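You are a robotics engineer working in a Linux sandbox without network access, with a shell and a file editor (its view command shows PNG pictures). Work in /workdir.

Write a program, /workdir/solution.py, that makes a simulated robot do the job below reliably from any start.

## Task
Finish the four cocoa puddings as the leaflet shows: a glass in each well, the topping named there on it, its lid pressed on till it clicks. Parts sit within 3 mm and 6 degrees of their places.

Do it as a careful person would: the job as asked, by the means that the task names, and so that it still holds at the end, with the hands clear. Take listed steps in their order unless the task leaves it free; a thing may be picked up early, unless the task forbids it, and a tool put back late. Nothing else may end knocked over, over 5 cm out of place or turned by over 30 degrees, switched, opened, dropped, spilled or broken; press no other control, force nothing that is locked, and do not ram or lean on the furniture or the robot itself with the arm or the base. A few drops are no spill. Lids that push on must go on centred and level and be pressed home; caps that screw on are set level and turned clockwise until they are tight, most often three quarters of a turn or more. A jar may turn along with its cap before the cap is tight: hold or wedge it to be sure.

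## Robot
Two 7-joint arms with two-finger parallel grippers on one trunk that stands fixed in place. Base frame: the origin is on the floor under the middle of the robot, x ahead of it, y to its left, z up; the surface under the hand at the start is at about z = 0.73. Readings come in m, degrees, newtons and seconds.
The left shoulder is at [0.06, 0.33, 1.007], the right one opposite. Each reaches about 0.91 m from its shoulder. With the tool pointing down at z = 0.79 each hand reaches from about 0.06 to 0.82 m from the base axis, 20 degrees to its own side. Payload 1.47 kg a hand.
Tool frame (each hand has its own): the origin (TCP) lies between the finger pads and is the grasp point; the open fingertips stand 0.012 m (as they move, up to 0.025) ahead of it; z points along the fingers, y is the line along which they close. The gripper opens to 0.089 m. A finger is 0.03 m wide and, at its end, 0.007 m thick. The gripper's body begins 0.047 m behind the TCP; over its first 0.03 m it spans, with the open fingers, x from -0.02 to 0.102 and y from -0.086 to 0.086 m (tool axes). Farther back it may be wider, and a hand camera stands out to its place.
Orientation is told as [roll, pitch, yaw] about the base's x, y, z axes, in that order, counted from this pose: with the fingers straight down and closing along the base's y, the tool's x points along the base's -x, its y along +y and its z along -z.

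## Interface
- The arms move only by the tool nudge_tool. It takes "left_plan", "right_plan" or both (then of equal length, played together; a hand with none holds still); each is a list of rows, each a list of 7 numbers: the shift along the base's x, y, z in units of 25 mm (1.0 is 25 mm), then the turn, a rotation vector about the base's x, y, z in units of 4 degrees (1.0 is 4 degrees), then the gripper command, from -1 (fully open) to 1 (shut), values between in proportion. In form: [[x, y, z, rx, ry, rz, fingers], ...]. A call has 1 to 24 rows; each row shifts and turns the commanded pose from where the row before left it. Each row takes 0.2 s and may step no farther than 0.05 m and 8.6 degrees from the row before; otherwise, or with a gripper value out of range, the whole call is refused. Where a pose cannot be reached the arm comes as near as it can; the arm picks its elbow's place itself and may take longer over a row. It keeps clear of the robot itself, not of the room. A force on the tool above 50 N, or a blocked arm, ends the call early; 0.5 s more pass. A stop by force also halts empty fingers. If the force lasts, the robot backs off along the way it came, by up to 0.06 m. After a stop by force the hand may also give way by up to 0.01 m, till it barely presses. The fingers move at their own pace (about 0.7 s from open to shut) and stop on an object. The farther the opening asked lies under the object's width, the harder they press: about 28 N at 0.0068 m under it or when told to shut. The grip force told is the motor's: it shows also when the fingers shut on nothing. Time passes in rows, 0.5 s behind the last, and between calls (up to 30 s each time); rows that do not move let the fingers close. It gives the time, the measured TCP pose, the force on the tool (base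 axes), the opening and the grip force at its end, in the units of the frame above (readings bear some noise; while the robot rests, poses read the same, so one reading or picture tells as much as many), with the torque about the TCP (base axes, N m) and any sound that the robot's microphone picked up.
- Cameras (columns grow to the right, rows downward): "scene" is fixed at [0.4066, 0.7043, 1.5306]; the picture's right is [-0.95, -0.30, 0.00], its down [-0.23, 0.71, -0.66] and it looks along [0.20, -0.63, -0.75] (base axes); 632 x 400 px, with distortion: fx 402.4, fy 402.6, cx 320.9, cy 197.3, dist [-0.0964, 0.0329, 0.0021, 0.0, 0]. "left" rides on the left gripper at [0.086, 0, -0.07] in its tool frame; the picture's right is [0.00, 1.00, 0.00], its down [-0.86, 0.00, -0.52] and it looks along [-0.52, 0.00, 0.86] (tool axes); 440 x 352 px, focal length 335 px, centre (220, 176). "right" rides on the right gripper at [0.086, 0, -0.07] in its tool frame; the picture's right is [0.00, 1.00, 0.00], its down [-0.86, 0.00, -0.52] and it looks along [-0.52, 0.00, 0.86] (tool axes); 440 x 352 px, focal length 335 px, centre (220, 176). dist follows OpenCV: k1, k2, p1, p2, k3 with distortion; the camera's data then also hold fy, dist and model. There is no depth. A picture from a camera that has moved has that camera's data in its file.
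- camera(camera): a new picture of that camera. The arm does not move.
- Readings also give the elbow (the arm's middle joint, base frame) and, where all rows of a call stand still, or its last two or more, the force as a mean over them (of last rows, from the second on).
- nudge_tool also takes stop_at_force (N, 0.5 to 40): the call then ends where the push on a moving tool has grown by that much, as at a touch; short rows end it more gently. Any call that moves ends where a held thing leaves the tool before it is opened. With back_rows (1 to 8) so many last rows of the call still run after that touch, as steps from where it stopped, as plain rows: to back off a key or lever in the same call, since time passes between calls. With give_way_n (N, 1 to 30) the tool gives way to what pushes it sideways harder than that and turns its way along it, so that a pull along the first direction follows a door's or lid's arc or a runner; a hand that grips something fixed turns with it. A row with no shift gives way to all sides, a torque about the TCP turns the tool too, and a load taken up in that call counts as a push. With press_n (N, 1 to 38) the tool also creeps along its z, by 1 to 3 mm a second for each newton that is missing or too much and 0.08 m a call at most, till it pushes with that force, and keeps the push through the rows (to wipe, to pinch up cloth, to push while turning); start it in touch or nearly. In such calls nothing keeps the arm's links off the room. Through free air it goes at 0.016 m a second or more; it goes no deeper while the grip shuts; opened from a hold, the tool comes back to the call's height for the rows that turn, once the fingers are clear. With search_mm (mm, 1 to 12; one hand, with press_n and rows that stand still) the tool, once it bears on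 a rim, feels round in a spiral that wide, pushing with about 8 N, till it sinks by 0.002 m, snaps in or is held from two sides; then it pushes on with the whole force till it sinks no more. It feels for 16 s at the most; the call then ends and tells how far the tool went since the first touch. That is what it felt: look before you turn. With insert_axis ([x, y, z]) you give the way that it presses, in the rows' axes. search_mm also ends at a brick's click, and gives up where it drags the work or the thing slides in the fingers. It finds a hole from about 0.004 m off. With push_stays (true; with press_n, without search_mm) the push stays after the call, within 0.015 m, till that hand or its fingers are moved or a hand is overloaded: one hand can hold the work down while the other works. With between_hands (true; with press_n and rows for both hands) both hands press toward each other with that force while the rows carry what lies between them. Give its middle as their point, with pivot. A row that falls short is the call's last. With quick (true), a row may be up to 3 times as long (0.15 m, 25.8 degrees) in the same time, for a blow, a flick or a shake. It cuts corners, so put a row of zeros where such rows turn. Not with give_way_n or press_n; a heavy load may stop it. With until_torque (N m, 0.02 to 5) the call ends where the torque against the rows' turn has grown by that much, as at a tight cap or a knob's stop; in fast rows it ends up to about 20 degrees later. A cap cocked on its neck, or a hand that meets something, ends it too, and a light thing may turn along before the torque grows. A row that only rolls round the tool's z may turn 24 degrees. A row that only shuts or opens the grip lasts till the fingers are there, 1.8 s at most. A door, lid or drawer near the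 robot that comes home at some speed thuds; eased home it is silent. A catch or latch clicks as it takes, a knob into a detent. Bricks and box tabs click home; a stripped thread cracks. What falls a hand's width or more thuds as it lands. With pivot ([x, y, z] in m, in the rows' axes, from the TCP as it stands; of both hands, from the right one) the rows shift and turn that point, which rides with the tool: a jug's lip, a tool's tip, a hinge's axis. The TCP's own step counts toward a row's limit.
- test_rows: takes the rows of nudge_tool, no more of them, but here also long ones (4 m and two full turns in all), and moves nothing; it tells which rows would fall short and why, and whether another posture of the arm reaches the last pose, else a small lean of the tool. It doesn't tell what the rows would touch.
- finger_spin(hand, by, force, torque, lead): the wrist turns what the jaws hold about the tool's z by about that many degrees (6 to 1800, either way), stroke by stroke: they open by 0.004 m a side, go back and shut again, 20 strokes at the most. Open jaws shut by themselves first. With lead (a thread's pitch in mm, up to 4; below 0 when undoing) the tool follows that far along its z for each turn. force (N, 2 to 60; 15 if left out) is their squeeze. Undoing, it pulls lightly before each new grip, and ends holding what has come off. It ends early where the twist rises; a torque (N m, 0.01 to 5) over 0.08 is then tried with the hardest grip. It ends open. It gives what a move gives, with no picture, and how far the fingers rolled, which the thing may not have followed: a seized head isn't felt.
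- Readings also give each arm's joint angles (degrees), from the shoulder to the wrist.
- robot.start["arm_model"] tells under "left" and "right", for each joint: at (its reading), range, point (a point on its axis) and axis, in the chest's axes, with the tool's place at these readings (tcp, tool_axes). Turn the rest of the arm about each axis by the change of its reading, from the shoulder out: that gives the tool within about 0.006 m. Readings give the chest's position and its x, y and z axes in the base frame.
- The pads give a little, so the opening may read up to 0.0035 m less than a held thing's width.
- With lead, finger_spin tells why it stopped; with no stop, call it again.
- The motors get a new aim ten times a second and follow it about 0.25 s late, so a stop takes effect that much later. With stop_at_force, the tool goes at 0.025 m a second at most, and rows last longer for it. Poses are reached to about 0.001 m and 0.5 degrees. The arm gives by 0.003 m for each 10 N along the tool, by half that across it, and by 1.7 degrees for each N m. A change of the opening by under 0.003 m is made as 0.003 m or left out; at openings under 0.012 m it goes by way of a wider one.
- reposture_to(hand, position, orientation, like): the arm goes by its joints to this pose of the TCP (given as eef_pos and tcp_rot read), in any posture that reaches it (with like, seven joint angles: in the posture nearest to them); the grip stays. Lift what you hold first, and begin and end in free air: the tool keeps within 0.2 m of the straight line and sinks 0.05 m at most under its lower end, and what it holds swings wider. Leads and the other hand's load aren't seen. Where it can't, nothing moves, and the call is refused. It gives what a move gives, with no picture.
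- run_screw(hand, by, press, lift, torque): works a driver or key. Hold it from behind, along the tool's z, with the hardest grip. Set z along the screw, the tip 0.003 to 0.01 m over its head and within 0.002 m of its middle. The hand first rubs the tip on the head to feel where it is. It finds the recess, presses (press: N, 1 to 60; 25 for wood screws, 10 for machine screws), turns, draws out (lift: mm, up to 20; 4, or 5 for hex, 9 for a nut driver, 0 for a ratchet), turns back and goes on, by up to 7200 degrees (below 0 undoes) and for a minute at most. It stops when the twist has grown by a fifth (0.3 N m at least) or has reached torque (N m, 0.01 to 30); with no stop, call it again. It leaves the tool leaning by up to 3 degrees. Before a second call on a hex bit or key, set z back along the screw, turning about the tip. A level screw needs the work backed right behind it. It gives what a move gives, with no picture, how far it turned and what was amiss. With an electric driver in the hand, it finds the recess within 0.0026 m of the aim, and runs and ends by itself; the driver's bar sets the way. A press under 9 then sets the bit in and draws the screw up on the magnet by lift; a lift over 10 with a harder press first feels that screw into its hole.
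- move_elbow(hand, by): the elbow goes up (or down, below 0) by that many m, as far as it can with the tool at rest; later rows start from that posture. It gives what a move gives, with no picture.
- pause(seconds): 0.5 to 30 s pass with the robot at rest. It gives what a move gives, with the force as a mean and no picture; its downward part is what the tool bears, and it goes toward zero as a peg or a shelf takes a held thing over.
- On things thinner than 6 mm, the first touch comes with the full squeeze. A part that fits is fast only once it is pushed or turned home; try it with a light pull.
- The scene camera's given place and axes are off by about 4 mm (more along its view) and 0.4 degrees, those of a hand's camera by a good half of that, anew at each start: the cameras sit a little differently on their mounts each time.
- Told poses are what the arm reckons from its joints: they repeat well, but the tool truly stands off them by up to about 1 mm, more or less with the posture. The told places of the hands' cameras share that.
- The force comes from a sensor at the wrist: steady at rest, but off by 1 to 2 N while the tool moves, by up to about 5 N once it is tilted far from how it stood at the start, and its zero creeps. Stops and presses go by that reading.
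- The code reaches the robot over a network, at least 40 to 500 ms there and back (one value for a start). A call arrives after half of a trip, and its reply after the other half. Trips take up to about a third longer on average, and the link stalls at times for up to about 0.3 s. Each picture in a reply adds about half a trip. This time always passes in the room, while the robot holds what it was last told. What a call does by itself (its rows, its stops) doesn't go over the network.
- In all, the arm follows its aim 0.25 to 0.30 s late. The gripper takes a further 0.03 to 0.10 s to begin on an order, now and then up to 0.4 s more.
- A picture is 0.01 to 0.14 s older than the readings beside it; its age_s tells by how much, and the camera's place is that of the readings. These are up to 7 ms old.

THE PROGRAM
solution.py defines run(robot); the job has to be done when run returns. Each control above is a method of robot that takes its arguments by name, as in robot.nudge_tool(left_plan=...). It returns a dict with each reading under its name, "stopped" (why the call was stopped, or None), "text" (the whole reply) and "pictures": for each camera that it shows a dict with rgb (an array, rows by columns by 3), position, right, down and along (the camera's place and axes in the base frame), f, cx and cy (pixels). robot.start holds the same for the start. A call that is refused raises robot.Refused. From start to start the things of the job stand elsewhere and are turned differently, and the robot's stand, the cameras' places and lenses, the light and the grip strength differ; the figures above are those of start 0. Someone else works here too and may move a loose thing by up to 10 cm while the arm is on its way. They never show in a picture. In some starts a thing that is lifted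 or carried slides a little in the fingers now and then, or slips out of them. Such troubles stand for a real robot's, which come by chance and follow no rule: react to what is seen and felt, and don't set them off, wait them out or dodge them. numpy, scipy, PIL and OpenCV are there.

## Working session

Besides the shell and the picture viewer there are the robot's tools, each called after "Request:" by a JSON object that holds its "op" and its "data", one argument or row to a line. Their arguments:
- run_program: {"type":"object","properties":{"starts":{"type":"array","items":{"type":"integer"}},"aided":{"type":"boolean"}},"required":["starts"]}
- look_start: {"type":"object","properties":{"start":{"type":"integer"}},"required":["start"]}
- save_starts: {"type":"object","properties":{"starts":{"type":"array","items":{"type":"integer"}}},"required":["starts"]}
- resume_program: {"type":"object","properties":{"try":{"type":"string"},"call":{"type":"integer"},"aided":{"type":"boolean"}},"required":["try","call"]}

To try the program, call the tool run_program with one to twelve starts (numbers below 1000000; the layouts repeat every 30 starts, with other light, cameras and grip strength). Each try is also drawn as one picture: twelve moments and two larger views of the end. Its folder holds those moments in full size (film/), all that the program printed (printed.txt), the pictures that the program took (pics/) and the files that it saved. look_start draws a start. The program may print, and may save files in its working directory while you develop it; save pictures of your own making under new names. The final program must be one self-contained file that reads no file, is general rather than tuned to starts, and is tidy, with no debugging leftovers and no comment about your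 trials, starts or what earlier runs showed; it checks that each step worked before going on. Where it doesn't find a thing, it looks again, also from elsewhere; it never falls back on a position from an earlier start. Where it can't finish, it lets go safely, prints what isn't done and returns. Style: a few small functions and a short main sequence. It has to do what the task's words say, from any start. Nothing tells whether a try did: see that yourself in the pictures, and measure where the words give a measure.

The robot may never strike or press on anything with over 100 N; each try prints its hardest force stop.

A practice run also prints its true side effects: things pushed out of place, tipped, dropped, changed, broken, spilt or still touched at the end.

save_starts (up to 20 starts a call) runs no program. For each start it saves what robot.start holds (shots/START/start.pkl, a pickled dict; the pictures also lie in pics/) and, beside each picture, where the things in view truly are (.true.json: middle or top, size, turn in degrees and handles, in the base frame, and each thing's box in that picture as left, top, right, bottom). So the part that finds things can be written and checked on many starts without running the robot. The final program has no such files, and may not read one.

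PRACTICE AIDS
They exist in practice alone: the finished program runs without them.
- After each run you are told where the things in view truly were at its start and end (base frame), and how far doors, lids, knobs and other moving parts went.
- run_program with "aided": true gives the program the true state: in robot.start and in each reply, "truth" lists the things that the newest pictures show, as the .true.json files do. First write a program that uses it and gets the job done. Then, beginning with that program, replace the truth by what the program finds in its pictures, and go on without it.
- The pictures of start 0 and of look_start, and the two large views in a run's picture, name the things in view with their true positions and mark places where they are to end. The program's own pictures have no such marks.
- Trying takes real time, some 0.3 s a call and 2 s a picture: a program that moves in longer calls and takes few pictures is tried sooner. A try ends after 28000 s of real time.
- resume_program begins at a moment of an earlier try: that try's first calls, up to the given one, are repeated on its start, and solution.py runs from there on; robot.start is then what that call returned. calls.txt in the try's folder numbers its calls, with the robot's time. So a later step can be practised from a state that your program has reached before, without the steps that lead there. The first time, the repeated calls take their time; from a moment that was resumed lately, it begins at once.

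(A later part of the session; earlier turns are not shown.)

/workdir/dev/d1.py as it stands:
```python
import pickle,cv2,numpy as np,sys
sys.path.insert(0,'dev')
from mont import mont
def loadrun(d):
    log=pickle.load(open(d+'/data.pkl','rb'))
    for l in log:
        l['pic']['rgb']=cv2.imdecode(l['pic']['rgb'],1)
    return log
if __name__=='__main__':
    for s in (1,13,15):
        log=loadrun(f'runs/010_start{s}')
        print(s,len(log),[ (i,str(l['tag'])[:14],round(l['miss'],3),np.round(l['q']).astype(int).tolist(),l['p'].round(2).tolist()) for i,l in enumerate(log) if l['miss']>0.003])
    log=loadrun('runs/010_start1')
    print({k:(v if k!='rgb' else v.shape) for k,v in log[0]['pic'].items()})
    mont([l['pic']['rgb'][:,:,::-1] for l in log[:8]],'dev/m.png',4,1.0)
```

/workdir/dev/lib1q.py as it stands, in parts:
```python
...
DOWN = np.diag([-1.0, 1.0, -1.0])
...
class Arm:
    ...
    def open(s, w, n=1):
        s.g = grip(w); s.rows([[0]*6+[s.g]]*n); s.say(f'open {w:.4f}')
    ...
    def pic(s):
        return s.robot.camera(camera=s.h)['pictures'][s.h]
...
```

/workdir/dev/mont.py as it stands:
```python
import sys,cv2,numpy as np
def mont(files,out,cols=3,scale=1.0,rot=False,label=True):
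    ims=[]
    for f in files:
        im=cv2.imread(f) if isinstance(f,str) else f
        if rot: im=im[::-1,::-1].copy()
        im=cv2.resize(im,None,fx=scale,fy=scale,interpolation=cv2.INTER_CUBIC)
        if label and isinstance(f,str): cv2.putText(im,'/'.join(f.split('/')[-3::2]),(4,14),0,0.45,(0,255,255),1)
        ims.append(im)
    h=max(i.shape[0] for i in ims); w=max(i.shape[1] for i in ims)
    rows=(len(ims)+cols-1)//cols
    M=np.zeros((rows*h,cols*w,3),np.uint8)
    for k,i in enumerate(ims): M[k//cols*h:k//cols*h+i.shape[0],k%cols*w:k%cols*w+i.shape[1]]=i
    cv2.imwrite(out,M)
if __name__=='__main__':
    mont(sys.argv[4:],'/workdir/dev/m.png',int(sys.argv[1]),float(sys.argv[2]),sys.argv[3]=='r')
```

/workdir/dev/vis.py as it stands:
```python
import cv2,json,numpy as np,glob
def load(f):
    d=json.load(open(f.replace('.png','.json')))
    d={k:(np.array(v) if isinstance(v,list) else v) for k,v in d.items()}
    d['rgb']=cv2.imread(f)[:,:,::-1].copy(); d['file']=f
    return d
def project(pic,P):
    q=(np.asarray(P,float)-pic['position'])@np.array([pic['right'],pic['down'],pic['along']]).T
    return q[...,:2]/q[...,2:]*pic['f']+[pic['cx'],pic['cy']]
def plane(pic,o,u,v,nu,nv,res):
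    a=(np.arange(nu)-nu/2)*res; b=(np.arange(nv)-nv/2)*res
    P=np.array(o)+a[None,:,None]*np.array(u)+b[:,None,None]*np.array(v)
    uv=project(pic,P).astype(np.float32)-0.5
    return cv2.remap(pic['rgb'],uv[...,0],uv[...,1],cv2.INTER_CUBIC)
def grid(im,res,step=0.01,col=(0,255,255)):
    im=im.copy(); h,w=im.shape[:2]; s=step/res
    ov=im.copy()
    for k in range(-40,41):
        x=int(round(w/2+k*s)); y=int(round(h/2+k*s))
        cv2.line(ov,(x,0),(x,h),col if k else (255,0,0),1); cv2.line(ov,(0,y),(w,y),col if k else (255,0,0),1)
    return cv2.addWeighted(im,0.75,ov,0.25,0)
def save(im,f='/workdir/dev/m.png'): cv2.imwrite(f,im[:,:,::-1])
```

Request:
{"op": "run_program", "data": {
  "starts": [30,32,33,35,36,37,38,40,47,50,51,56],
  "aided": true
}}

```text
start 30: the program ran to its end; ended at 28 s after 18 calls; force stops 0; side effects: none; picture: runs/011_start30/film.png
truly, at the start (base frame, m): marble serving block middle [0.661, 0.163, 0.743], turned 3.0 degrees; glass of cocoa pudding middle [0.589, 0.413, 0.771], turned 24.0 degrees; strawberry middle [0.593, -0.004, 0.752], turned -166.0 degrees; glass of cocoa pudding middle [0.555, 0.333, 0.771], turned -90.0 degrees; meringue middle [0.585, -0.259, 0.742], turned 141.0 degrees; glass of cocoa pudding middle [0.665, 0.421, 0.771], turned -90.0 degrees; pistachio macaron middle [0.784, -0.142, 0.739], turned 2.0 degrees; glass of cocoa pudding middle [0.673, 0.324, 0.771], turned -136.0 degrees; chocolate truffle middle [0.712, -0.171, 0.751], turned 111.0 degrees; dome lid middle [0.589, -0.074, 0.757], turned 177.0 degrees; dome lid middle [0.674, -0.098, 0.757], turned 156.0 degrees; dome lid middle [0.703, -0.246, 0.752], turned 130.0 degrees; dome lid middle [0.517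, -0.199, 0.757], turned -15.0 degrees; topping board middle [0.613, -0.089, 0.735], turned -90.0 degrees; glass board middle [0.615, 0.377, 0.735], turned -90.0 degrees
truly, at the end (base frame, m): marble serving block middle [0.661, 0.163, 0.743], turned 3.0 degrees; glass of cocoa pudding middle [0.589, 0.413, 0.771], turned 24.0 degrees; strawberry middle [0.593, -0.004, 0.752], turned -166.0 degrees; glass of cocoa pudding middle [0.555, 0.333, 0.771], turned -90.0 degrees; meringue middle [0.585, -0.259, 0.742], turned 141.0 degrees; glass of cocoa pudding middle [0.665, 0.421, 0.771], turned -90.0 degrees; pistachio macaron middle [0.784, -0.142, 0.739], turned 2.0 degrees; glass of cocoa pudding middle [0.673, 0.324, 0.771], turned -136.0 degrees; chocolate truffle middle [0.712, -0.171, 0.751], turned 111.0 degrees; dome lid middle [0.589, -0.074, 0.757], turned 177.0 degrees; dome lid middle [0.674, -0.098, 0.757], turned 156.0 degrees; dome lid middle [0.703, -0.246, 0.752], turned 130.0 degrees; dome lid middle [0.517, -0.199, 0.757], turned -15.0 degrees; topping board middle [0.613, -0.089, 0.735], turned -90.0 degrees; glass board middle [0.615, 0.377, 0.735], turned -90.0 degrees
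miss 0.0014 []

start 32: the program ran to its end; ended at 25 s after 18 calls; force stops 0; side effects: none; picture: runs/011_start32/film.png
truly, at the start (base frame, m): marble serving block middle [0.632, 0.118, 0.743], turned -90.0 degrees; glass of cocoa pudding middle [0.55, 0.379, 0.771], turned -95.0 degrees; strawberry middle [0.518, -0.244, 0.752], turned 118.0 degrees; glass of cocoa pudding middle [0.58, 0.29, 0.771], turned 104.0 degrees; meringue middle [0.453, -0.096, 0.746], turned 104.0 degrees; glass of cocoa pudding middle [0.637, 0.375, 0.771], turned 22.0 degrees; pistachio macaron middle [0.656, -0.015, 0.749], turned 127.0 degrees; glass of cocoa pudding middle [0.651, 0.281, 0.771], turned -95.0 degrees; chocolate truffle middle [0.508, -0.322, 0.741], turned 118.0 degrees; dome lid middle [0.615, -0.098, 0.757], turned -90.0 degrees; dome lid middle [0.631, -0.214, 0.757], turned 16.0 degrees; dome lid middle [0.73, -0.098, 0.757], turned 38.0 degrees; dome lid middle [0.68, -0.308, 0.747], turned 22.0 degrees; topping board middle [0.615, -0.14, 0.735], turned -90.0 degrees; glass board middle [0.606, 0.33, 0.735], turned -95.0 degrees
truly, at the end (base frame, m): marble serving block middle [0.632, 0.118, 0.743], turned -90.0 degrees; glass of cocoa pudding middle [0.55, 0.379, 0.771], turned -95.0 degrees; strawberry middle [0.518, -0.244, 0.752], turned 118.0 degrees; glass of cocoa pudding middle [0.58, 0.29, 0.771], turned 104.0 degrees; meringue middle [0.453, -0.096, 0.746], turned 104.0 degrees; glass of cocoa pudding middle [0.637, 0.375, 0.771], turned 22.0 degrees; pistachio macaron middle [0.656, -0.015, 0.749], turned 127.0 degrees; glass of cocoa pudding middle [0.651, 0.281, 0.771], turned -95.0 degrees; chocolate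 truffle middle [0.508, -0.322, 0.741], turned 118.0 degrees; dome lid middle [0.615, -0.098, 0.757], turned -90.0 degrees; dome lid middle [0.631, -0.214, 0.757], turned 16.0 degrees; dome lid middle [0.73, -0.098, 0.757], turned 38.0 degrees; dome lid middle [0.68, -0.308, 0.747], turned 22.0 degrees; topping board middle [0.615, -0.14, 0.735], turned -90.0 degrees; glass board middle [0.606, 0.33, 0.735], turned -95.0 degrees
miss 0.0008 []

start 33: the program ran to its end; ended at 22 s after 18 calls; force stops 0; side effects: none; picture: runs/011_start33/film.png
truly, at the start (base frame, m): marble serving block middle [0.617, 0.159, 0.743], turned -90.0 degrees; glass of cocoa pudding middle [0.55, 0.42, 0.771], turned -89.0 degrees; strawberry middle [0.43, -0.044, 0.741], turned 151.0 degrees; glass of cocoa pudding middle [0.551, 0.332, 0.771], turned -89.0 degrees; meringue middle [0.527, -0.005, 0.752], turned -94.0 degrees; glass of cocoa pudding middle [0.66, 0.421, 0.771], turned -89.0 degrees; pistachio macaron middle [0.751, -0.078, 0.749], turned -121.0 degrees; glass of cocoa pudding middle [0.629, 0.339, 0.771], turned -176.0 degrees; chocolate truffle middle [0.662, 0.013, 0.751], turned 62.0 degrees; dome lid middle [0.633, -0.048, 0.757], turned -9.0 degrees; dome lid middle [0.54, -0.158, 0.757], turned 111.0 degrees; dome lid middle [0.619, -0.266, 0.747], turned 34.0 degrees; dome lid middle [0.768, -0.232, 0.752], turned -123.0 degrees; glass board middle [0.61, 0.377, 0.735], turned -89.0 degrees; topping board middle [0.611, -0.101, 0.735], turned -94.0 degrees
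truly, at the end (base frame, m): marble serving block middle [0.617, 0.159, 0.743], turned -90.0 degrees; glass of cocoa pudding middle [0.55, 0.42, 0.771], turned -89.0 degrees; strawberry middle [0.43, -0.044, 0.741], turned 151.0 degrees; glass of cocoa pudding middle [0.551, 0.332, 0.771], turned -89.0 degrees; meringue middle [0.527, -0.005, 0.752], turned -94.0 degrees; glass of cocoa pudding middle [0.66, 0.421, 0.771], turned -89.0 degrees; glass of cocoa pudding middle [0.629, 0.339, 0.771], turned -176.0 degrees; chocolate truffle middle [0.662, 0.013, 0.751], turned 62.0 degrees; dome lid middle [0.633, -0.048, 0.757], turned -9.0 degrees; dome lid middle [0.54, -0.158, 0.757], turned 111.0 degrees; dome lid middle [0.619, -0.266, 0.747], turned 34.0 degrees; topping board middle [0.611, -0.101, 0.735], turned -94.0 degrees; glass board middle [0.61, 0.377, 0.735], turned -89.0 degrees
miss 0.0008 []

start 35: the program ran to its end; ended at 24 s after 18 calls; force stops 0; side effects: none; picture: runs/011_start35/film.png
truly, at the start (base frame, m): marble serving block middle [0.676, 0.114, 0.743], turned -89.0 degrees; glass of cocoa pudding middle [0.596, 0.38, 0.771], turned -93.0 degrees; strawberry middle [0.755, -0.304, 0.742], turned 91.0 degrees; glass of cocoa pudding middle [0.592, 0.292, 0.771], turned -93.0 degrees; meringue middle [0.636, -0.028, 0.752], turned -62.0 degrees; glass of cocoa pudding middle [0.705, 0.375, 0.771], turned -93.0 degrees; pistachio macaron middle [0.56, -0.124, 0.749], turned -132.0 degrees; glass of cocoa pudding middle [0.725, 0.281, 0.771], turned -89.0 degrees; chocolate truffle middle [0.828, -0.248, 0.741], turned -45.0 degrees; dome lid middle [0.665, -0.097, 0.757], turned -90.0 degrees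; dome lid middle [0.646, -0.2, 0.757], turned 123.0 degrees; dome lid middle [0.765, -0.044, 0.757], turned -11.0 degrees; dome lid middle [0.643, -0.305, 0.747], turned 177.0 degrees; topping board middle [0.665, -0.14, 0.735], turned -90.0 degrees; glass board middle [0.654, 0.333, 0.735], turned -93.0 degrees
truly, at the end (base frame, m): marble serving block middle [0.676, 0.114, 0.743], turned -89.0 degrees; glass of cocoa pudding middle [0.596, 0.38, 0.771], turned -93.0 degrees; strawberry middle [0.755, -0.304, 0.742], turned 91.0 degrees; glass of cocoa pudding middle [0.592, 0.292, 0.771], turned -93.0 degrees; meringue middle [0.636, -0.028, 0.752], turned -62.0 degrees; glass of cocoa pudding middle [0.705, 0.375, 0.771], turned -93.0 degrees; pistachio macaron middle [0.56, -0.124, 0.749], turned -132.0 degrees; glass of cocoa pudding middle [0.725, 0.281, 0.771], turned -89.0 degrees; chocolate truffle middle [0.828, -0.248, 0.741], turned -45.0 degrees; dome lid middle [0.665, -0.097, 0.757], turned -90.0 degrees; dome lid middle [0.646, -0.2, 0.757], turned 123.0 degrees; dome lid middle [0.765, -0.044, 0.757], turned -11.0 degrees; dome lid middle [0.643, -0.305, 0.747], turned 177.0 degrees; topping board middle [0.665, -0.14, 0.735], turned -90.0 degrees; glass board middle [0.654, 0.333, 0.735], turned -93.0 degrees
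miss 0.0008 []

start 36: the program ran to its end; ended at 24 s after 18 calls; force stops 0; side effects: none; picture: runs/011_start36/film.png
truly, at the start (base frame, m): marble serving block middle [0.615, 0.165, 0.743], turned -90.0 degrees; glass of cocoa pudding middle [0.547, 0.429, 0.771], turned -94.0 degrees; strawberry middle [0.723, -0.247, 0.741], turned 58.0 degrees; glass of cocoa pudding middle [0.541, 0.341, 0.771], turned -94.0 degrees; meringue middle [0.604, 0.052, 0.746], turned -143.0 degrees; glass of cocoa pudding middle [0.657, 0.421, 0.771], turned -94.0 degrees; pistachio macaron middle [0.562, -0.245, 0.739], turned 18.0 degrees; glass of cocoa pudding middle [0.65, 0.333, 0.771], turned -94.0 degrees; chocolate truffle middle [0.516, -0.241, 0.741], turned -7.0 degrees; dome lid middle [0.615, -0.047, 0.757], turned -90.0 degrees; dome lid middle [0.674, -0.134, 0.757], turned 153.0 degrees; dome lid middle [0.506, -0.122, 0.757], turned 180.0 degrees; dome lid middle [0.792, -0.164, 0.752], turned 12.0 degrees; topping board middle [0.615, -0.09, 0.735], turned -90.0 degrees; glass board middle [0.604, 0.381, 0.735], turned -94.0 degrees
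truly, at the end (base frame, m): marble serving block middle [0.615, 0.165, 0.743], turned -90.0 degrees; glass of cocoa pudding middle [0.547, 0.429, 0.771], turned -94.0 degrees; strawberry middle [0.723, -0.247, 0.741], turned 58.0 degrees; glass of cocoa pudding middle [0.541, 0.341, 0.771], turned -94.0 degrees; meringue middle [0.604, 0.052, 0.746], turned -143.0 degrees; glass of cocoa pudding middle [0.657, 0.421, 0.771], turned -94.0 degrees; pistachio macaron middle [0.562, -0.245, 0.739], turned 18.0 degrees; glass of cocoa pudding middle [0.65, 0.333, 0.771], turned -94.0 degrees; chocolate truffle middle [0.516, -0.241, 0.741], turned -7.0 degrees; dome lid middle [0.615, -0.047, 0.757], turned -90.0 degrees; dome lid middle [0.674, -0.134, 0.757], turned 153.0 degrees; dome lid middle [0.506, -0.122, 0.757], turned 180.0 degrees; dome lid middle [0.792, -0.164, 0.752], turned 12.0 degrees; topping board middle [0.615, -0.09, 0.735], turned -90.0 degrees; glass board middle [0.604, 0.381, 0.735], turned -94.0 degrees
miss 0.0012 []

start 37: the program ran to its end; ended at 25 s after 18 calls; force stops 0; side effects: none; picture: runs/011_start37/film.png
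truly, at the start (base frame, m): marble serving block middle [0.715, 0.115, 0.743], turned -90.0 degrees; glass of cocoa pudding middle [0.663, 0.377, 0.771], turned -93.0 degrees; strawberry middle [0.713, -0.019, 0.752], turned -124.0 degrees; glass of cocoa pudding middle [0.658, 0.29, 0.771], turned -93.0 degrees; meringue middle [0.85, 0.071, 0.742], turned 130.0 degrees; glass of cocoa pudding middle [0.773, 0.371, 0.771], turned -93.0 degrees; pistachio macaron middle [0.621, -0.299, 0.739], turned 94.0 degrees; glass of cocoa pudding middle [0.78, 0.279, 0.771], turned -113.0 degrees; chocolate truffle middle [0.586, -0.113, 0.751], turned 119.0 degrees; dome lid middle [0.634, -0.206, 0.757], turned 170.0 degrees; dome lid middle [0.715, -0.202, 0.757], turned -90.0 degrees; dome lid middle [0.829, -0.242, 0.757], turned 150.0 degrees; dome lid middle [0.714, -0.315, 0.747], turned 43.0 degrees; topping board middle [0.715, -0.14, 0.735], turned -90.0 degrees
truly, at the end (base frame, m): marble serving block middle [0.715, 0.115, 0.743], turned -90.0 degrees; glass of cocoa pudding middle [0.663, 0.377, 0.771], turned -93.0 degrees; strawberry middle [0.713, -0.019, 0.752], turned -124.0 degrees; glass of cocoa pudding middle [0.658, 0.29, 0.771], turned -93.0 degrees; meringue middle [0.85, 0.071, 0.742], turned 130.0 degrees; glass of cocoa pudding middle [0.773, 0.371, 0.771], turned -93.0 degrees; pistachio macaron middle [0.621, -0.299, 0.739], turned 94.0 degrees; glass of cocoa pudding middle [0.78, 0.279, 0.771], turned -113.0 degrees; chocolate truffle middle [0.586, -0.113, 0.751], turned 119.0 degrees; dome lid middle [0.634, -0.206, 0.757], turned 170.0 degrees; dome lid middle [0.715, -0.202, 0.757], turned -90.0 degrees; dome lid middle [0.829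, -0.242, 0.757], turned 150.0 degrees; dome lid middle [0.714, -0.315, 0.747], turned 43.0 degrees; topping board middle [0.715, -0.14, 0.735], turned -90.0 degrees; glass board middle [0.72, 0.33, 0.735], turned -93.0 degrees
miss 0.0013 []

start 38: the program ran to its end; ended at 27 s after 18 calls; force stops 0; side effects: none; picture: runs/011_start38/film.png
truly, at the start (base frame, m): marble serving block middle [0.647, 0.059, 0.743], turned -88.0 degrees; glass of cocoa pudding middle [0.572, 0.318, 0.771], turned -92.0 degrees; strawberry middle [0.5, -0.235, 0.752], turned -162.0 degrees; glass of cocoa pudding middle [0.582, 0.226, 0.771], turned -76.0 degrees; meringue middle [0.513, -0.359, 0.742], turned 61.0 degrees; glass of cocoa pudding middle [0.682, 0.314, 0.771], turned -92.0 degrees; pistachio macaron middle [0.784, -0.248, 0.739], turned 35.0 degrees; glass of cocoa pudding middle [0.688, 0.226, 0.771], turned 25.0 degrees; chocolate truffle middle [0.64, -0.344, 0.741], turned -63.0 degrees; dome lid middle [0.577, -0.165, 0.757], turned 99.0 degrees; dome lid middle [0.675, -0.196, 0.757], turned -64.0 degrees; dome lid middle [0.663, -0.093, 0.757], turned -2.0 degrees; dome lid middle [0.714, -0.29, 0.757], turned -179.0 degrees; topping board middle [0.615, -0.19, 0.735], turned -90.0 degrees; glass board middle [0.631, 0.272, 0.735], turned -92.0 degrees
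truly, at the end (base frame, m): marble serving block middle [0.647, 0.059, 0.743], turned -88.0 degrees; glass of cocoa pudding middle [0.572, 0.318, 0.771], turned -92.0 degrees; strawberry middle [0.5, -0.235, 0.752], turned -162.0 degrees; glass of cocoa pudding middle [0.582, 0.226, 0.771], turned -76.0 degrees; meringue middle [0.513, -0.359, 0.742], turned 61.0 degrees; glass of cocoa pudding middle [0.682, 0.314, 0.771], turned -92.0 degrees; pistachio macaron middle [0.784, -0.248, 0.739], turned 35.0 degrees; glass of cocoa pudding middle [0.688, 0.226, 0.771], turned 25.0 degrees; chocolate truffle middle [0.64, -0.344, 0.741], turned -63.0 degrees; dome lid middle [0.577, -0.165, 0.757], turned 99.0 degrees; dome lid middle [0.675, -0.196, 0.757], turned -64.0 degrees; dome lid middle [0.663, -0.093, 0.757], turned -2.0 degrees; dome lid middle [0.714, -0.29, 0.757], turned -179.0 degrees; topping board middle [0.615, -0.19, 0.735], turned -90.0 degrees; glass board middle [0.631, 0.272, 0.735], turned -92.0 degrees
miss 0.001 []

start 40: the program ran to its end; ended at 31 s after 18 calls; force stops 0; side effects: none; picture: runs/011_start40/film.png
truly, at the start (base frame, m): marble serving block middle [0.615, 0.065, 0.743], turned -90.0 degrees; glass of cocoa pudding middle [0.565, 0.311, 0.771], turned -90.0 degrees; strawberry middle [0.511, -0.352, 0.742], turned -129.0 degrees; glass of cocoa pudding middle [0.566, 0.223, 0.771], turned -90.0 degrees; meringue middle [0.794, -0.287, 0.742], turned 111.0 degrees; glass of cocoa pudding middle [0.675, 0.312, 0.771], turned -90.0 degrees; pistachio macaron middle [0.662, -0.049, 0.743], turned -111.0 degrees; glass of cocoa pudding middle [0.676, 0.224, 0.771], turned -90.0 degrees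; chocolate truffle middle [0.475, -0.16, 0.751], turned 111.0 degrees; dome lid middle [0.602, -0.242, 0.757], turned 80.0 degrees; dome lid middle [0.696, -0.237, 0.757], turned -176.0 degrees; dome lid middle [0.716, -0.337, 0.753], turned -74.0 degrees; dome lid middle [0.603, -0.347, 0.752], turned 164.0 degrees; glass board middle [0.625, 0.267, 0.735], turned -90.0 degrees; pudding leaflet middle [0.89, 0.082, 0.863], turned -89.0 degrees; topping board middle [0.615, -0.19, 0.735], turned -90.0 degrees
truly, at the end (base frame, m): marble serving block middle [0.615, 0.065, 0.743], turned -90.0 degrees; glass of cocoa pudding middle [0.565, 0.311, 0.771], turned -90.0 degrees; strawberry middle [0.511, -0.352, 0.742], turned -129.0 degrees; glass of cocoa pudding middle [0.566, 0.223, 0.771], turned -90.0 degrees; meringue middle [0.794, -0.287, 0.742], turned 111.0 degrees; glass of cocoa pudding middle [0.675, 0.312, 0.771], turned -90.0 degrees; pistachio macaron middle [0.662, -0.049, 0.743], turned -111.0 degrees; glass of cocoa pudding middle [0.676, 0.224, 0.771], turned -90.0 degrees; chocolate truffle middle [0.475, -0.16, 0.751], turned 111.0 degrees; dome lid middle [0.602, -0.242, 0.757], turned 80.0 degrees; dome lid middle [0.696, -0.237, 0.757], turned -176.0 degrees; dome lid middle [0.716, -0.337, 0.753], turned -74.0 degrees; dome lid middle [0.603, -0.347, 0.752], turned 164.0 degrees; topping board middle [0.615, -0.19, 0.735], turned -90.0 degrees; glass board middle [0.625, 0.267, 0.735], turned -90.0 degrees
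miss 0.001 []

start 47: the program ran to its end; ended at 26 s after 18 calls; force stops 0; side effects: none; picture: runs/011_start47/film.png
truly, at the start (base frame, m): marble serving block middle [0.623, 0.121, 0.743], turned -90.0 degrees; glass of cocoa pudding middle [0.56, 0.362, 0.771], turned -105.0 degrees; strawberry middle [0.597, -0.019, 0.752], turned -63.0 degrees; glass of cocoa pudding middle [0.548, 0.29, 0.771], turned -91.0 degrees; meringue middle [0.764, 0.137, 0.742], turned -97.0 degrees; glass of cocoa pudding middle [0.66, 0.376, 0.771], turned -91.0 degrees; pistachio macaron middle [0.524, -0.279, 0.744], turned -142.0 degrees; glass of cocoa pudding middle [0.658, 0.288, 0.771], turned -91.0 degrees; chocolate truffle middle [0.513, -0.322, 0.741], turned 7.0 degrees; dome lid middle [0.615, -0.097, 0.757], turned -90.0 degrees; dome lid middle [0.596, -0.196, 0.757], turned 103.0 degrees; dome lid middle [0.734, -0.072, 0.757], turned 175.0 degrees; dome lid middle [0.8, -0.184, 0.747], turned -25.0 degrees; glass board middle [0.609, 0.332, 0.735], turned -91.0 degrees; topping board middle [0.615, -0.14, 0.735], turned -90.0 degrees; pudding leaflet middle [0.887, 0.115, 0.863], turned -90.0 degrees
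truly, at the end (base frame, m): marble serving block middle [0.623, 0.121, 0.743], turned -90.0 degrees; glass of cocoa pudding middle [0.56, 0.362, 0.771], turned -105.0 degrees; strawberry middle [0.597, -0.019, 0.752], turned -63.0 degrees; glass of cocoa pudding middle [0.548, 0.29, 0.771], turned -91.0 degrees; glass of cocoa pudding middle [0.66, 0.376, 0.771], turned -91.0 degrees; pistachio macaron middle [0.524, -0.279, 0.744], turned -142.0 degrees; glass of cocoa pudding middle [0.658, 0.288, 0.771], turned -91.0 degrees; chocolate truffle middle [0.513, -0.322, 0.741], turned 7.0 degrees; dome lid middle [0.615, -0.097, 0.757], turned -90.0 degrees; dome lid middle [0.596, -0.196, 0.757], turned 103.0 degrees; dome lid middle [0.734, -0.072, 0.757], turned 175.0 degrees; topping board middle [0.615, -0.14, 0.735], turned -90.0 degrees; glass board middle [0.609, 0.332, 0.735], turned -91.0 degrees
miss 0.001 []

start 50: the program ran to its end; ended at 24 s after 18 calls; force stops 0; side effects: none; picture: runs/011_start50/film.png
truly, at the start (base frame, m): marble serving block middle [0.627, 0.015, 0.743], turned -87.0 degrees; glass of cocoa pudding middle [0.56, 0.276, 0.771], turned -88.0 degrees; strawberry middle [0.735, -0.386, 0.742], turned -179.0 degrees; glass of cocoa pudding middle [0.594, 0.199, 0.771], turned -156.0 degrees; meringue middle [0.62, -0.412, 0.738], turned 151.0 degrees; glass of cocoa pudding middle [0.67, 0.279, 0.771], turned -88.0 degrees; pistachio macaron middle [0.521, -0.313, 0.749], turned 160.0 degrees; glass of cocoa pudding middle [0.672, 0.191, 0.771], turned -88.0 degrees; chocolate truffle middle [0.728, -0.224, 0.751], turned -160.0 degrees; dome lid middle [0.61, -0.207, 0.757], turned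 -86.0 degrees; dome lid middle [0.617, -0.312, 0.757], turned -86.0 degrees; dome lid middle [0.537, -0.409, 0.752], turned 78.0 degrees; dome lid middle [0.763, -0.286, 0.757], turned 2.0 degrees; glass board middle [0.621, 0.234, 0.735], turned -88.0 degrees; topping board middle [0.613, -0.249, 0.735], turned -86.0 degrees; pudding leaflet middle [0.887, 0.015, 0.863], turned -90.0 degrees
truly, at the end (base frame, m): marble serving block middle [0.627, 0.015, 0.743], turned -87.0 degrees; glass of cocoa pudding middle [0.56, 0.276, 0.771], turned -88.0 degrees; strawberry middle [0.735, -0.386, 0.742], turned -179.0 degrees; glass of cocoa pudding middle [0.594, 0.199, 0.771], turned -156.0 degrees; meringue middle [0.62, -0.412, 0.738], turned 151.0 degrees; glass of cocoa pudding middle [0.67, 0.279, 0.771], turned -88.0 degrees; pistachio macaron middle [0.521, -0.313, 0.749], turned 160.0 degrees; glass of cocoa pudding middle [0.672, 0.191, 0.771], turned -88.0 degrees; chocolate truffle middle [0.728, -0.224, 0.751], turned -160.0 degrees; dome lid middle [0.61, -0.207, 0.757], turned -86.0 degrees; dome lid middle [0.617, -0.312, 0.757], turned -86.0 degrees; dome lid middle [0.537, -0.409, 0.752], turned 78.0 degrees; dome lid middle [0.763, -0.286, 0.757], turned 2.0 degrees; topping board middle [0.613, -0.249, 0.735], turned -86.0 degrees; glass board middle [0.621, 0.234, 0.735], turned -88.0 degrees
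miss 0.0012 []

start 51: the program ran to its end; ended at 24 s after 18 calls; force stops 0; side effects: none; picture: runs/011_start51/film.png
truly, at the start (base frame, m): marble serving block middle [0.696, 0.068, 0.743], turned -90.0 degrees; glass of cocoa pudding middle [0.596, 0.315, 0.771], turned -83.0 degrees; strawberry middle [0.803, -0.223, 0.752], turned -141.0 degrees; glass of cocoa pudding middle [0.606, 0.228, 0.771], turned -83.0 degrees; meringue middle [0.662, 0.22, 0.752], turned -177.0 degrees; glass of cocoa pudding middle [0.679, 0.322, 0.771], turned 16.0 degrees; pistachio macaron middle [0.658, -0.355, 0.739], turned 129.0 degrees; glass of cocoa pudding middle [0.715, 0.24, 0.771], turned -83.0 degrees; chocolate truffle middle [0.79, -0.115, 0.751], turned -126.0 degrees; dome lid middle [0.681, -0.153, 0.757], turned -30.0 degrees; dome lid middle [0.65, -0.258, 0.757], turned 33.0 degrees; dome lid middle [0.581, -0.367, 0.747], turned 66.0 degrees; dome lid middle [0.784, -0.295, 0.757], turned -52.0 degrees; topping board middle [0.665, -0.19, 0.735], turned -90.0 degrees; glass board middle [0.66, 0.278, 0.735], turned -83.0 degrees
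truly, at the end (base frame, m): marble serving block middle [0.696, 0.068, 0.743], turned -90.0 degrees; glass of cocoa pudding middle [0.596, 0.315, 0.771], turned -83.0 degrees; strawberry middle [0.803, -0.223, 0.752], turned -141.0 degrees; glass of cocoa pudding middle [0.606, 0.228, 0.771], turned -83.0 degrees; meringue middle [0.662, 0.22, 0.752], turned -177.0 degrees; glass of cocoa pudding middle [0.679, 0.322, 0.771], turned 16.0 degrees; pistachio macaron middle [0.658, -0.355, 0.739], turned 129.0 degrees; glass of cocoa pudding middle [0.715, 0.24, 0.771], turned -83.0 degrees; chocolate truffle middle [0.79, -0.115, 0.751], turned -126.0 degrees; dome lid middle [0.681, -0.153, 0.757], turned -30.0 degrees; dome lid middle [0.65, -0.258, 0.757], turned 33.0 degrees; dome lid middle [0.581, -0.367, 0.747], turned 66.0 degrees; dome lid middle [0.784, -0.295, 0.757], turned -52.0 degrees; topping board middle [0.665, -0.19, 0.735], turned -90.0 degrees; glass board middle [0.66, 0.278, 0.735], turned -83.0 degrees
miss 0.0015 []

start 56: the program ran to its end; ended at 27 s after 18 calls; force stops 0; side effects: none; picture: runs/011_start56/film.png
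truly, at the start (base frame, m): marble serving block middle [0.615, 0.115, 0.743], turned -90.0 degrees; glass of cocoa pudding middle [0.55, 0.375, 0.771], turned -92.0 degrees; strawberry middle [0.758, 0.021, 0.742], turned -22.0 degrees; glass of cocoa pudding middle [0.56, 0.278, 0.771], turned -163.0 degrees; meringue middle [0.617, 0.002, 0.746], turned -170.0 degrees; glass of cocoa pudding middle [0.66, 0.37, 0.771], turned -92.0 degrees; pistachio macaron middle [0.506, -0.28, 0.744], turned -47.0 degrees; glass of cocoa pudding middle [0.656, 0.283, 0.771], turned -92.0 degrees; chocolate truffle middle [0.491, -0.18, 0.751], turned 15.0 degrees; dome lid middle [0.564, -0.148, 0.757], turned 61.0 degrees; dome lid middle [0.653, -0.203, 0.757], turned 166.0 degrees; dome lid middle [0.746, -0.184, 0.757], turned 171.0 degrees; dome lid middle [0.784, -0.274, 0.752], turned 9.0 degrees; topping board middle [0.615, -0.14, 0.735], turned -90.0 degrees; glass board middle [0.608, 0.328, 0.735], turned -92.0 degrees
truly, at the end (base frame, m): marble serving block middle [0.615, 0.115, 0.743], turned -90.0 degrees; glass of cocoa pudding middle [0.55, 0.375, 0.771], turned -92.0 degrees; strawberry middle [0.758, 0.021, 0.742], turned -22.0 degrees; glass of cocoa pudding middle [0.56, 0.278, 0.771], turned -163.0 degrees; meringue middle [0.617, 0.002, 0.746], turned -170.0 degrees; glass of cocoa pudding middle [0.66, 0.37, 0.771], turned -92.0 degrees; pistachio macaron middle [0.506, -0.28, 0.744], turned -47.0 degrees; glass of cocoa pudding middle [0.656, 0.283, 0.771], turned -92.0 degrees; chocolate truffle middle [0.491, -0.18, 0.751], turned 15.0 degrees; dome lid middle [0.564, -0.148, 0.757], turned 61.0 degrees; dome lid middle [0.653, -0.203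, 0.757], turned 166.0 degrees; dome lid middle [0.746, -0.184, 0.757], turned 171.0 degrees; dome lid middle [0.784, -0.274, 0.752], turned 9.0 degrees; topping board middle [0.615, -0.14, 0.735], turned -90.0 degrees; glass board middle [0.608, 0.328, 0.735], turned -92.0 degrees
miss 0.0009 []
```

```bash
cd /workdir
cat > dev/d5.py <<'EOF'
import sys,glob; sys.path.insert(0,'dev')
from d1 import *
from vis import project
from lib1q import *
def mosaic(log,z=0.74,res=0.002):
    X,Y=np.meshgrid(np.arange(0.98,0.30,-res),np.arange(0.64,-0.62,-res),indexing='ij')
    P=np.stack([X,Y,0*X+z],-1); best=np.full(X.shape,1e9); out=np.zeros(X.shape+(3,),np.uint8)
    for l in log:
        if l['tag']!='survey': continue
        uv=project(l['pic'],P).astype(np.float32)-0.5
        im=cv2.remap(l['pic']['rgb'],uv[...,0],uv[...,1],cv2.INTER_LINEAR)
        d=np.hypot(uv[...,0]-220,uv[...,1]-160); d[(uv[...,1]>240)&(abs(uv[...,0]-220)>120)]=1e8; d[(abs(uv[...,0]-220)>219)|(abs(uv[...,1]-176)>175)]=1e9
        m=d<best; out[m]=im[m]; best[m]=d[m]
    return out
if __name__=='__main__':
    ims=[]
    for d in sorted(glob.glob('runs/011_*')):
        log=loadrun(d); ims.append(mosaic(log,res=0.0022)[:,:,::-1])
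    for l in log: print(round(l['dt'],1),np.round(l['q']).astype(int))
    print(log[1]['text'][:600])
    mont(ims,'dev/m.png',3,1.0)
    for s in range(6):
        st=pickle.load(open(f'shots/{s}/start.pkl','rb'))
        for h in ('left','right'):
            R=Rot.from_euler('xyz',st[h+'_tcp_rot'],degrees=True).as_matrix()@DOWN; pic=st['pictures'][h]
            print(s,h,(R.T@(np.array(pic['position'])-st[h+'_eef_pos'])*1000).round(1),(R.T@pic['along']).round(4),(R.T@pic['right']).round(4),pic['f'])
EOF
python3 dev/d5.py
```

```text
7.7 [ -4 -23  31 142  -4  31  30]
2.5 [ 22  22  -2  94 -16  36  31]
2.3 [ 17  16 -24 104  16  31 -16]
2.4 [-35 -31  23 148  33  34 -35]
15.7 [-39 -35  33 149  38  36 -33]
2.5 [ 18  22 -24  96  18  34 -14]
2.3 [ 22  28  -2  84 -15  39  29]
2.4 [  2 -19  28 138 -12  32  41]
time: 10.2
left_eef_pos: [0.7125, 0.1196, 1.0056]
left_tcp_rot: [-0.1, 31.0, -179.9]
left_contact_force: [0.0, 0.0, 0.4]
left_torque: [-0.01, 0.04, 0.0]
left_width: 0.0889
left_grip_force: 0.0
left_joint angles: [22.0, 21.7, -2.3, 93.6, -16.2, 36.5, 30.8]
left_elbow: [0.2071, 0.273, 1.26]
right_eef_pos: [0.4201, -0.5001, 1.0]
right_tcp_rot: [0.1, 30.9, -179.7]
right_contact_force: [0.1, 0.1, 0.0]
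right_torque: [0.0, 0.01, 0.0]
right_width: 0.0889
right_grip_force: 0.1
right_joint angles: [-21.4, -33.8, -9.0, 152.2, 17.5, 35.4, -42.3]
right_elbow: [-0.055, -0.294, 1.2792]
chest position: [-0.0,
0 left [ 86.8   0.5 -70.5] [-0.5172  0.      0.8559] [1.4e-03 1.0e+00 8.0e-04] 334.6
0 right [ 85.9  -0.2 -69.6] [-5.175e-01 -1.000e-04  8.557e-01] [1.e-03 1.e+00 8.e-04] 334.6
1 left [ 85.6  -1.2 -70.9] [-5.168e-01 -2.000e-04  8.561e-01] [2.e-04 1.e+00 3.e-04] 334.6
1 right [ 85.5  -0.1 -69.7] [-5.160e-01  8.000e-04  8.567e-01] [ 1.2e-03  1.0e+00 -1.0e-04] 334.6
2 left [ 87.   -0.3 -70.4] [-0.5188  0.0017  0.8549] [ 0.0012  1.     -0.0013] 334.6
2 right [ 85.8  -0.3 -69.5] [-0.5186  0.0019  0.855 ] [ 8.0e-04  1.0e+00 -1.7e-03] 334.6
3 left [ 86.   -1.  -70.4] [-0.5173  0.0018  0.8558] [ 0.001   1.     -0.0014] 334.6
3 right [ 85.7  -0.2 -69.6] [-5.179e-01  5.000e-04  8.554e-01] [ 0.e+00  1.e+00 -5.e-04] 334.6
4 left [ 86.1  -0.6 -70.4] [-5.17e-01 -3.00e-04  8.56e-01] [-1.6e-03  1.0e+00 -6.0e-04] 334.6
4 right [ 85.7  -0.4 -69.7] [-5.171e-01  2.000e-04  8.559e-01] [-2.e-04  1.e+00 -4.e-04] 334.6
5 left [ 84.7  -0.4 -70.8] [-0.5167 -0.      0.8562] [-1.3e-03  1.0e+00 -9.0e-04] 334.6
5 right [ 85.2   0.1 -69.6] [-5.157e-01 -4.000e-04  8.567e-01] [-1.9e-03  1.0e+00 -7.0e-04] 334.6
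```

View /workdir/dev/m.png

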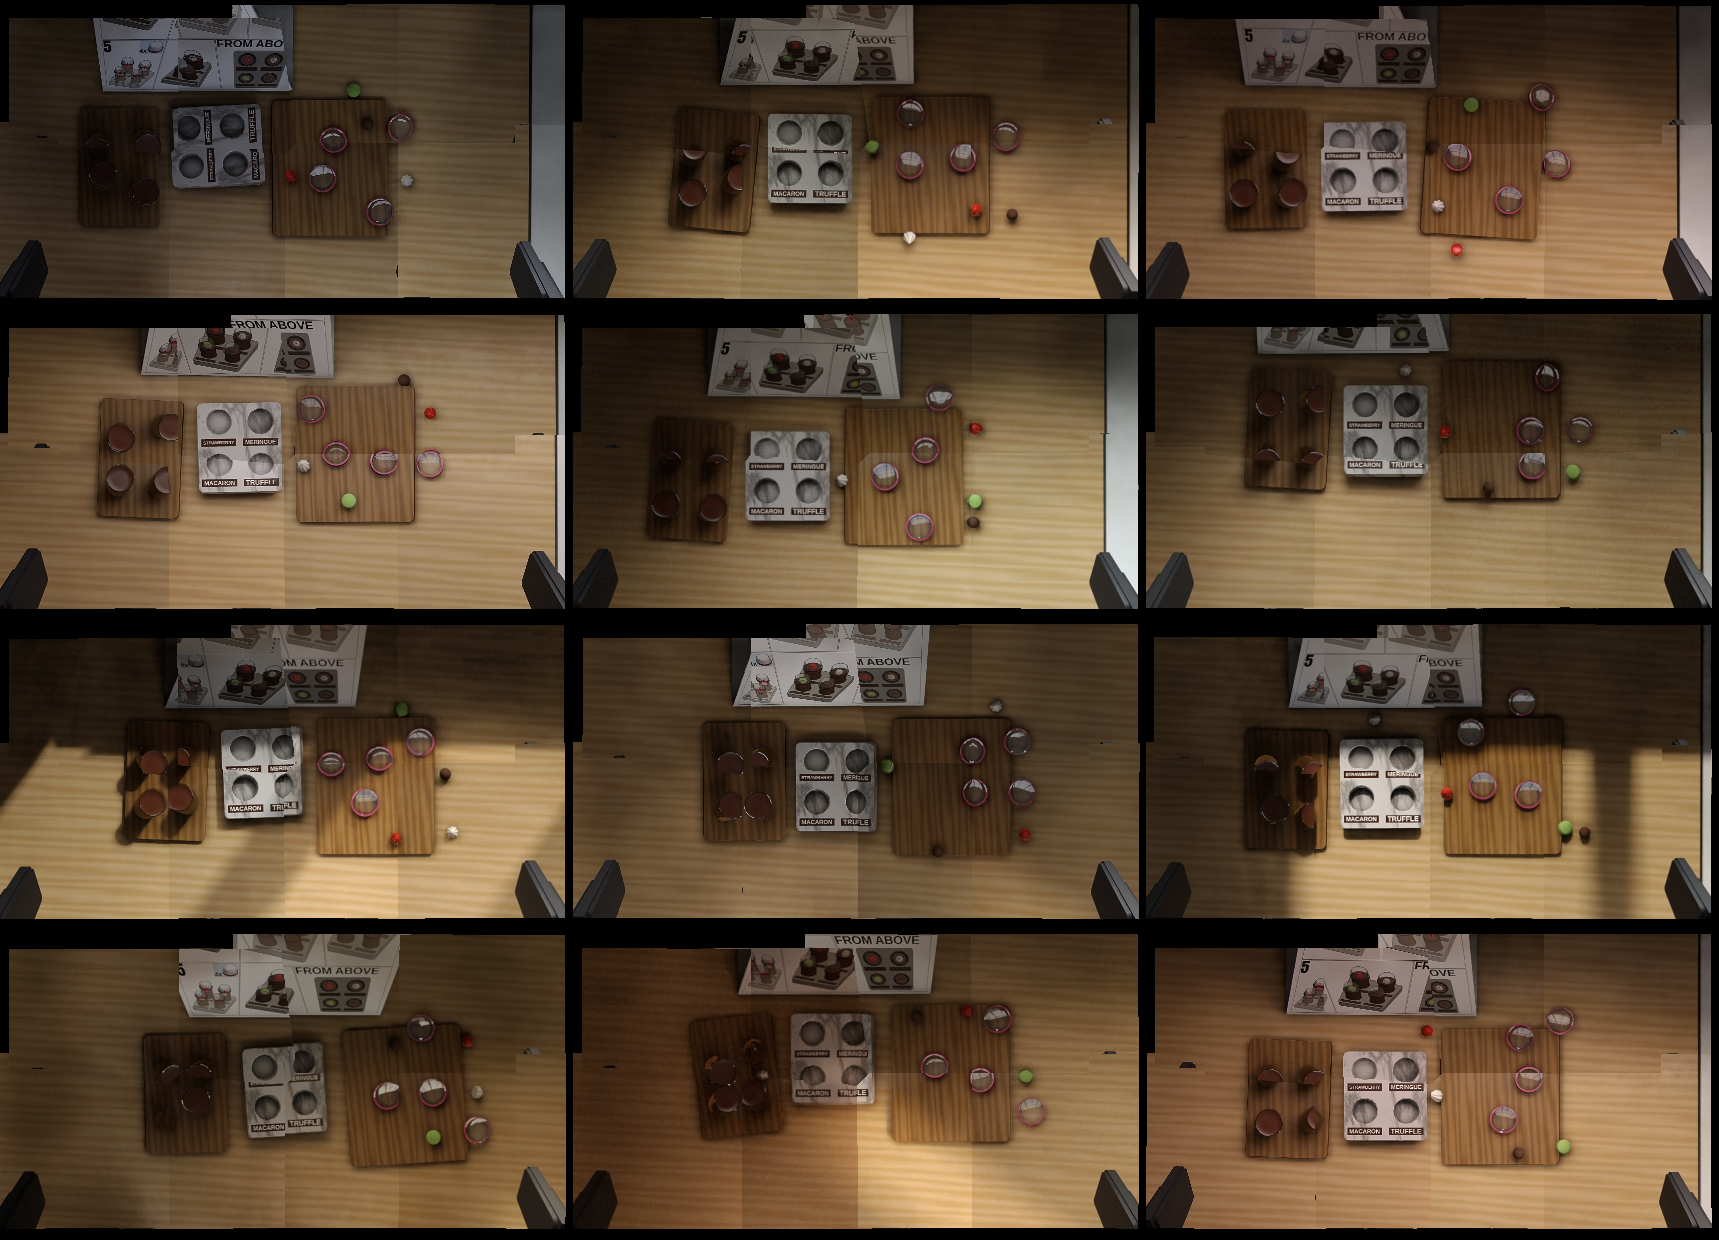

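```bash
cd /workdir && cat > dev/d6.py <<'EOF'
import sys,glob; sys.path.insert(0,'dev')
from d1 import *
from vis import project
def truths(log):
    T={}
    for l in log:
        for t in l['truth']: T[(t['name'],)+tuple(np.round(t['centre'],2))]=t
    out=[]
    for t in T.values():
        if not any(o['name']==t['name'] and np.linalg.norm(np.subtract(o['centre'],t['centre']))<0.01 for o in out): out.append(t)
    return out
def feat(rgb):
    L=np.log(cv2.GaussianBlur(rgb.astype(np.float32),(0,0),0.8)+6)
    return np.dstack([L[...,0]-L[...,1],L[...,2]-L[...,1],L[...,1]])
if __name__=='__main__':
  S={}
  for d in sorted(glob.glob('runs/01[01]_*')):
    log=loadrun(d); T=truths(log)
    for l in log:
        if l['tag']!='survey': continue
        F=feat(l['pic']['rgb']); wood=F[:240][F[:240,:,0]-F[:240,:,1]>np.percentile(F[:240,:,0]-F[:240,:,1],40)]; med=np.median(wood,0)
        S.setdefault('woodabs',[]).append(med)
        for t in T:
            n=t['name'].split()[-1]+t['name'][:2]; c=np.array(t['centre']); a=np.linspace(0,6.28,24); ring=np.c_[np.cos(a),np.sin(a),0*a]
            if 'pudding' in n and 'gl' in n: P=np.vstack([c+[0,0,0.023]+ring*r for r in (0.008,0.016)])
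            elif 'lid' in n: P=c+[0,0,-0.011]+ring*0.0275
            elif 'board' in n: P=np.vstack([c+ring*r for r in (0.03,0.06)])
            elif 'block' in n: P=np.vstack([c+[0,0,0.013]+ring*r for r in (0.005,0.01)])
            elif 'leaf' in n: continue
            else: P=np.vstack([c+ring*r for r in (0.003,0.007)])
            uv=project(l['pic'],P)
            if (uv<3).any() or (uv[:,0]>437).any() or (uv[:,1]>349).any() or ((uv[:,1]>235)&(abs(uv[:,0]-220)>115)).any(): continue
            S.setdefault(n,[]).append(np.median(F[uv[:,1].astype(int),uv[:,0].astype(int)],0)-med)
  im=np.full((900,1200,3),255,np.uint8); cols=[(0,0,0),(128,128,128),(0,60,130),(0,0,255),(255,0,0),(0,200,0),(0,160,255),(255,0,255),(0,200,200),(200,200,0)]
  for (n,v),c in zip(S.items(),cols):
    v=np.array(v); print(f'{n:14s}',len(v),*[np.percentile(v[:,k],[0,10,50,90,100]).round(2) for k in range(3)])
    if n=='woodabs': continue
    for a,b,l in v: cv2.circle(im,(int(450+a*450),int(620-b*600)),3,c,-1)
    cv2.putText(im,n,(int(470+np.median(v[:,0])*450),int(620-np.median(v[:,1])*600)),0,0.6,c,2)
  cv2.drawMarker(im,(450,620),(0,0,0),0,900); cv2.imwrite('dev/m.png',im)
EOF
python3 dev/d6.py
```

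```text
woodabs        120 [0.15 0.23 0.32 0.38 0.5 ] [-0.61 -0.55 -0.44 -0.35 -0.26] [3.3  3.57 3.97 4.55 4.96]
puddinggl      96 [-0.1   0.06  0.26  0.33  0.37] [-0.07  0.03  0.14  0.29  0.39] [-1.11 -0.71 -0.38  0.03  0.44]
blockma        34 [-0.33 -0.31 -0.27 -0.22 -0.2 ] [0.29 0.34 0.41 0.48 0.5 ] [0.39 0.69 0.86 1.29 1.84]
macaronpi      31 [-0.55 -0.5  -0.47 -0.4  -0.34] [-0.36 -0.32 -0.26 -0.14  0.  ] [0.27 0.36 0.53 0.86 1.22]
liddo          107 [-0.1   0.02  0.16  0.32  0.45] [0.18 0.29 0.46 0.58 0.64] [-0.75 -0.43 -0.17  0.2   0.77]
strawberryst   26 [0.43 0.94 1.07 1.14 1.21] [-0.02  0.05  0.15  0.23  0.44] [-1.07 -1.   -0.73 -0.22  0.22]
meringueme     32 [-0.29 -0.28 -0.24 -0.18 -0.16] [0.28 0.28 0.34 0.41 0.46] [0.1  0.36 0.71 1.01 1.15]
trufflech      27 [0.05 0.09 0.12 0.17 0.2 ] [0.07 0.12 0.16 0.24 0.27] [-0.99 -0.81 -0.62 -0.32  0.66]
boardgl        16 [0.05 0.06 0.07 0.1  0.13] [-0.12 -0.09 -0.    0.03  0.08] [-0.71 -0.61 -0.4  -0.14 -0.05]
boardto        16 [-0.    0.    0.01  0.06  0.09] [-0.08 -0.05 -0.    0.05  0.06] [-0.19 -0.16 -0.11  0.09  0.25]
```

View /workdir/dev/m.png

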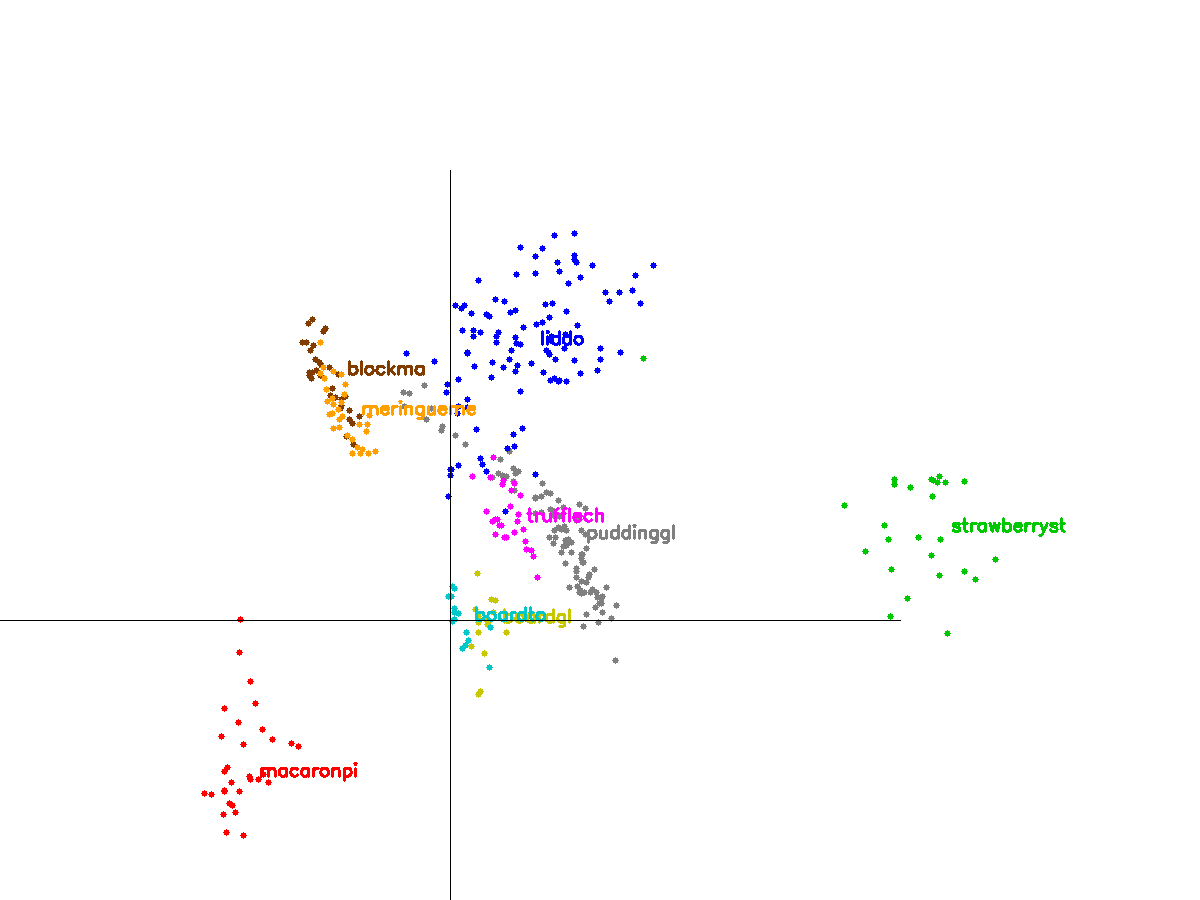

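```bash
cd /workdir && cat > dev/d7.py <<'EOF'
import sys,glob; sys.path.insert(0,'dev')
from d1 import *
ims=[]
C=np.array([0.086,0,-0.07]); AX=np.array([[0,1,0],[-0.856,0,-0.517],[-0.517,0,0.856]])
def pr(P):
    q=(np.array(P)-C)@AX.T; return q[...,:2]/q[...,2:]*334.6+[220,176]
for d in sorted(glob.glob('runs/011_*'))[:3]:
    log=loadrun(d)
    for i in (3,4):
        im=(255*(log[i]['pic']['rgb']/255.)**0.55).astype(np.uint8)
        im=cv2.resize(im,None,fx=4,fy=4,interpolation=cv2.INTER_CUBIC)
        for s in (-1,1):
            for y in (0.0444,0.0514):
                P=pr([[0.016,s*y,-0.03],[0.016,s*y,0.012],[-0.016,s*y,0.012],[-0.016,s*y,-0.03]])
                cv2.polylines(im,[(P*4).round().astype(np.int32)],False,(0,255,0),1)
        ims.append(np.hstack([im[920:,:420],im[920:,-420:]])[:,:,::-1])
mont(ims,'dev/m.png',2,1.0)
EOF
python3 dev/d7.py
```

```text
(no output)
```

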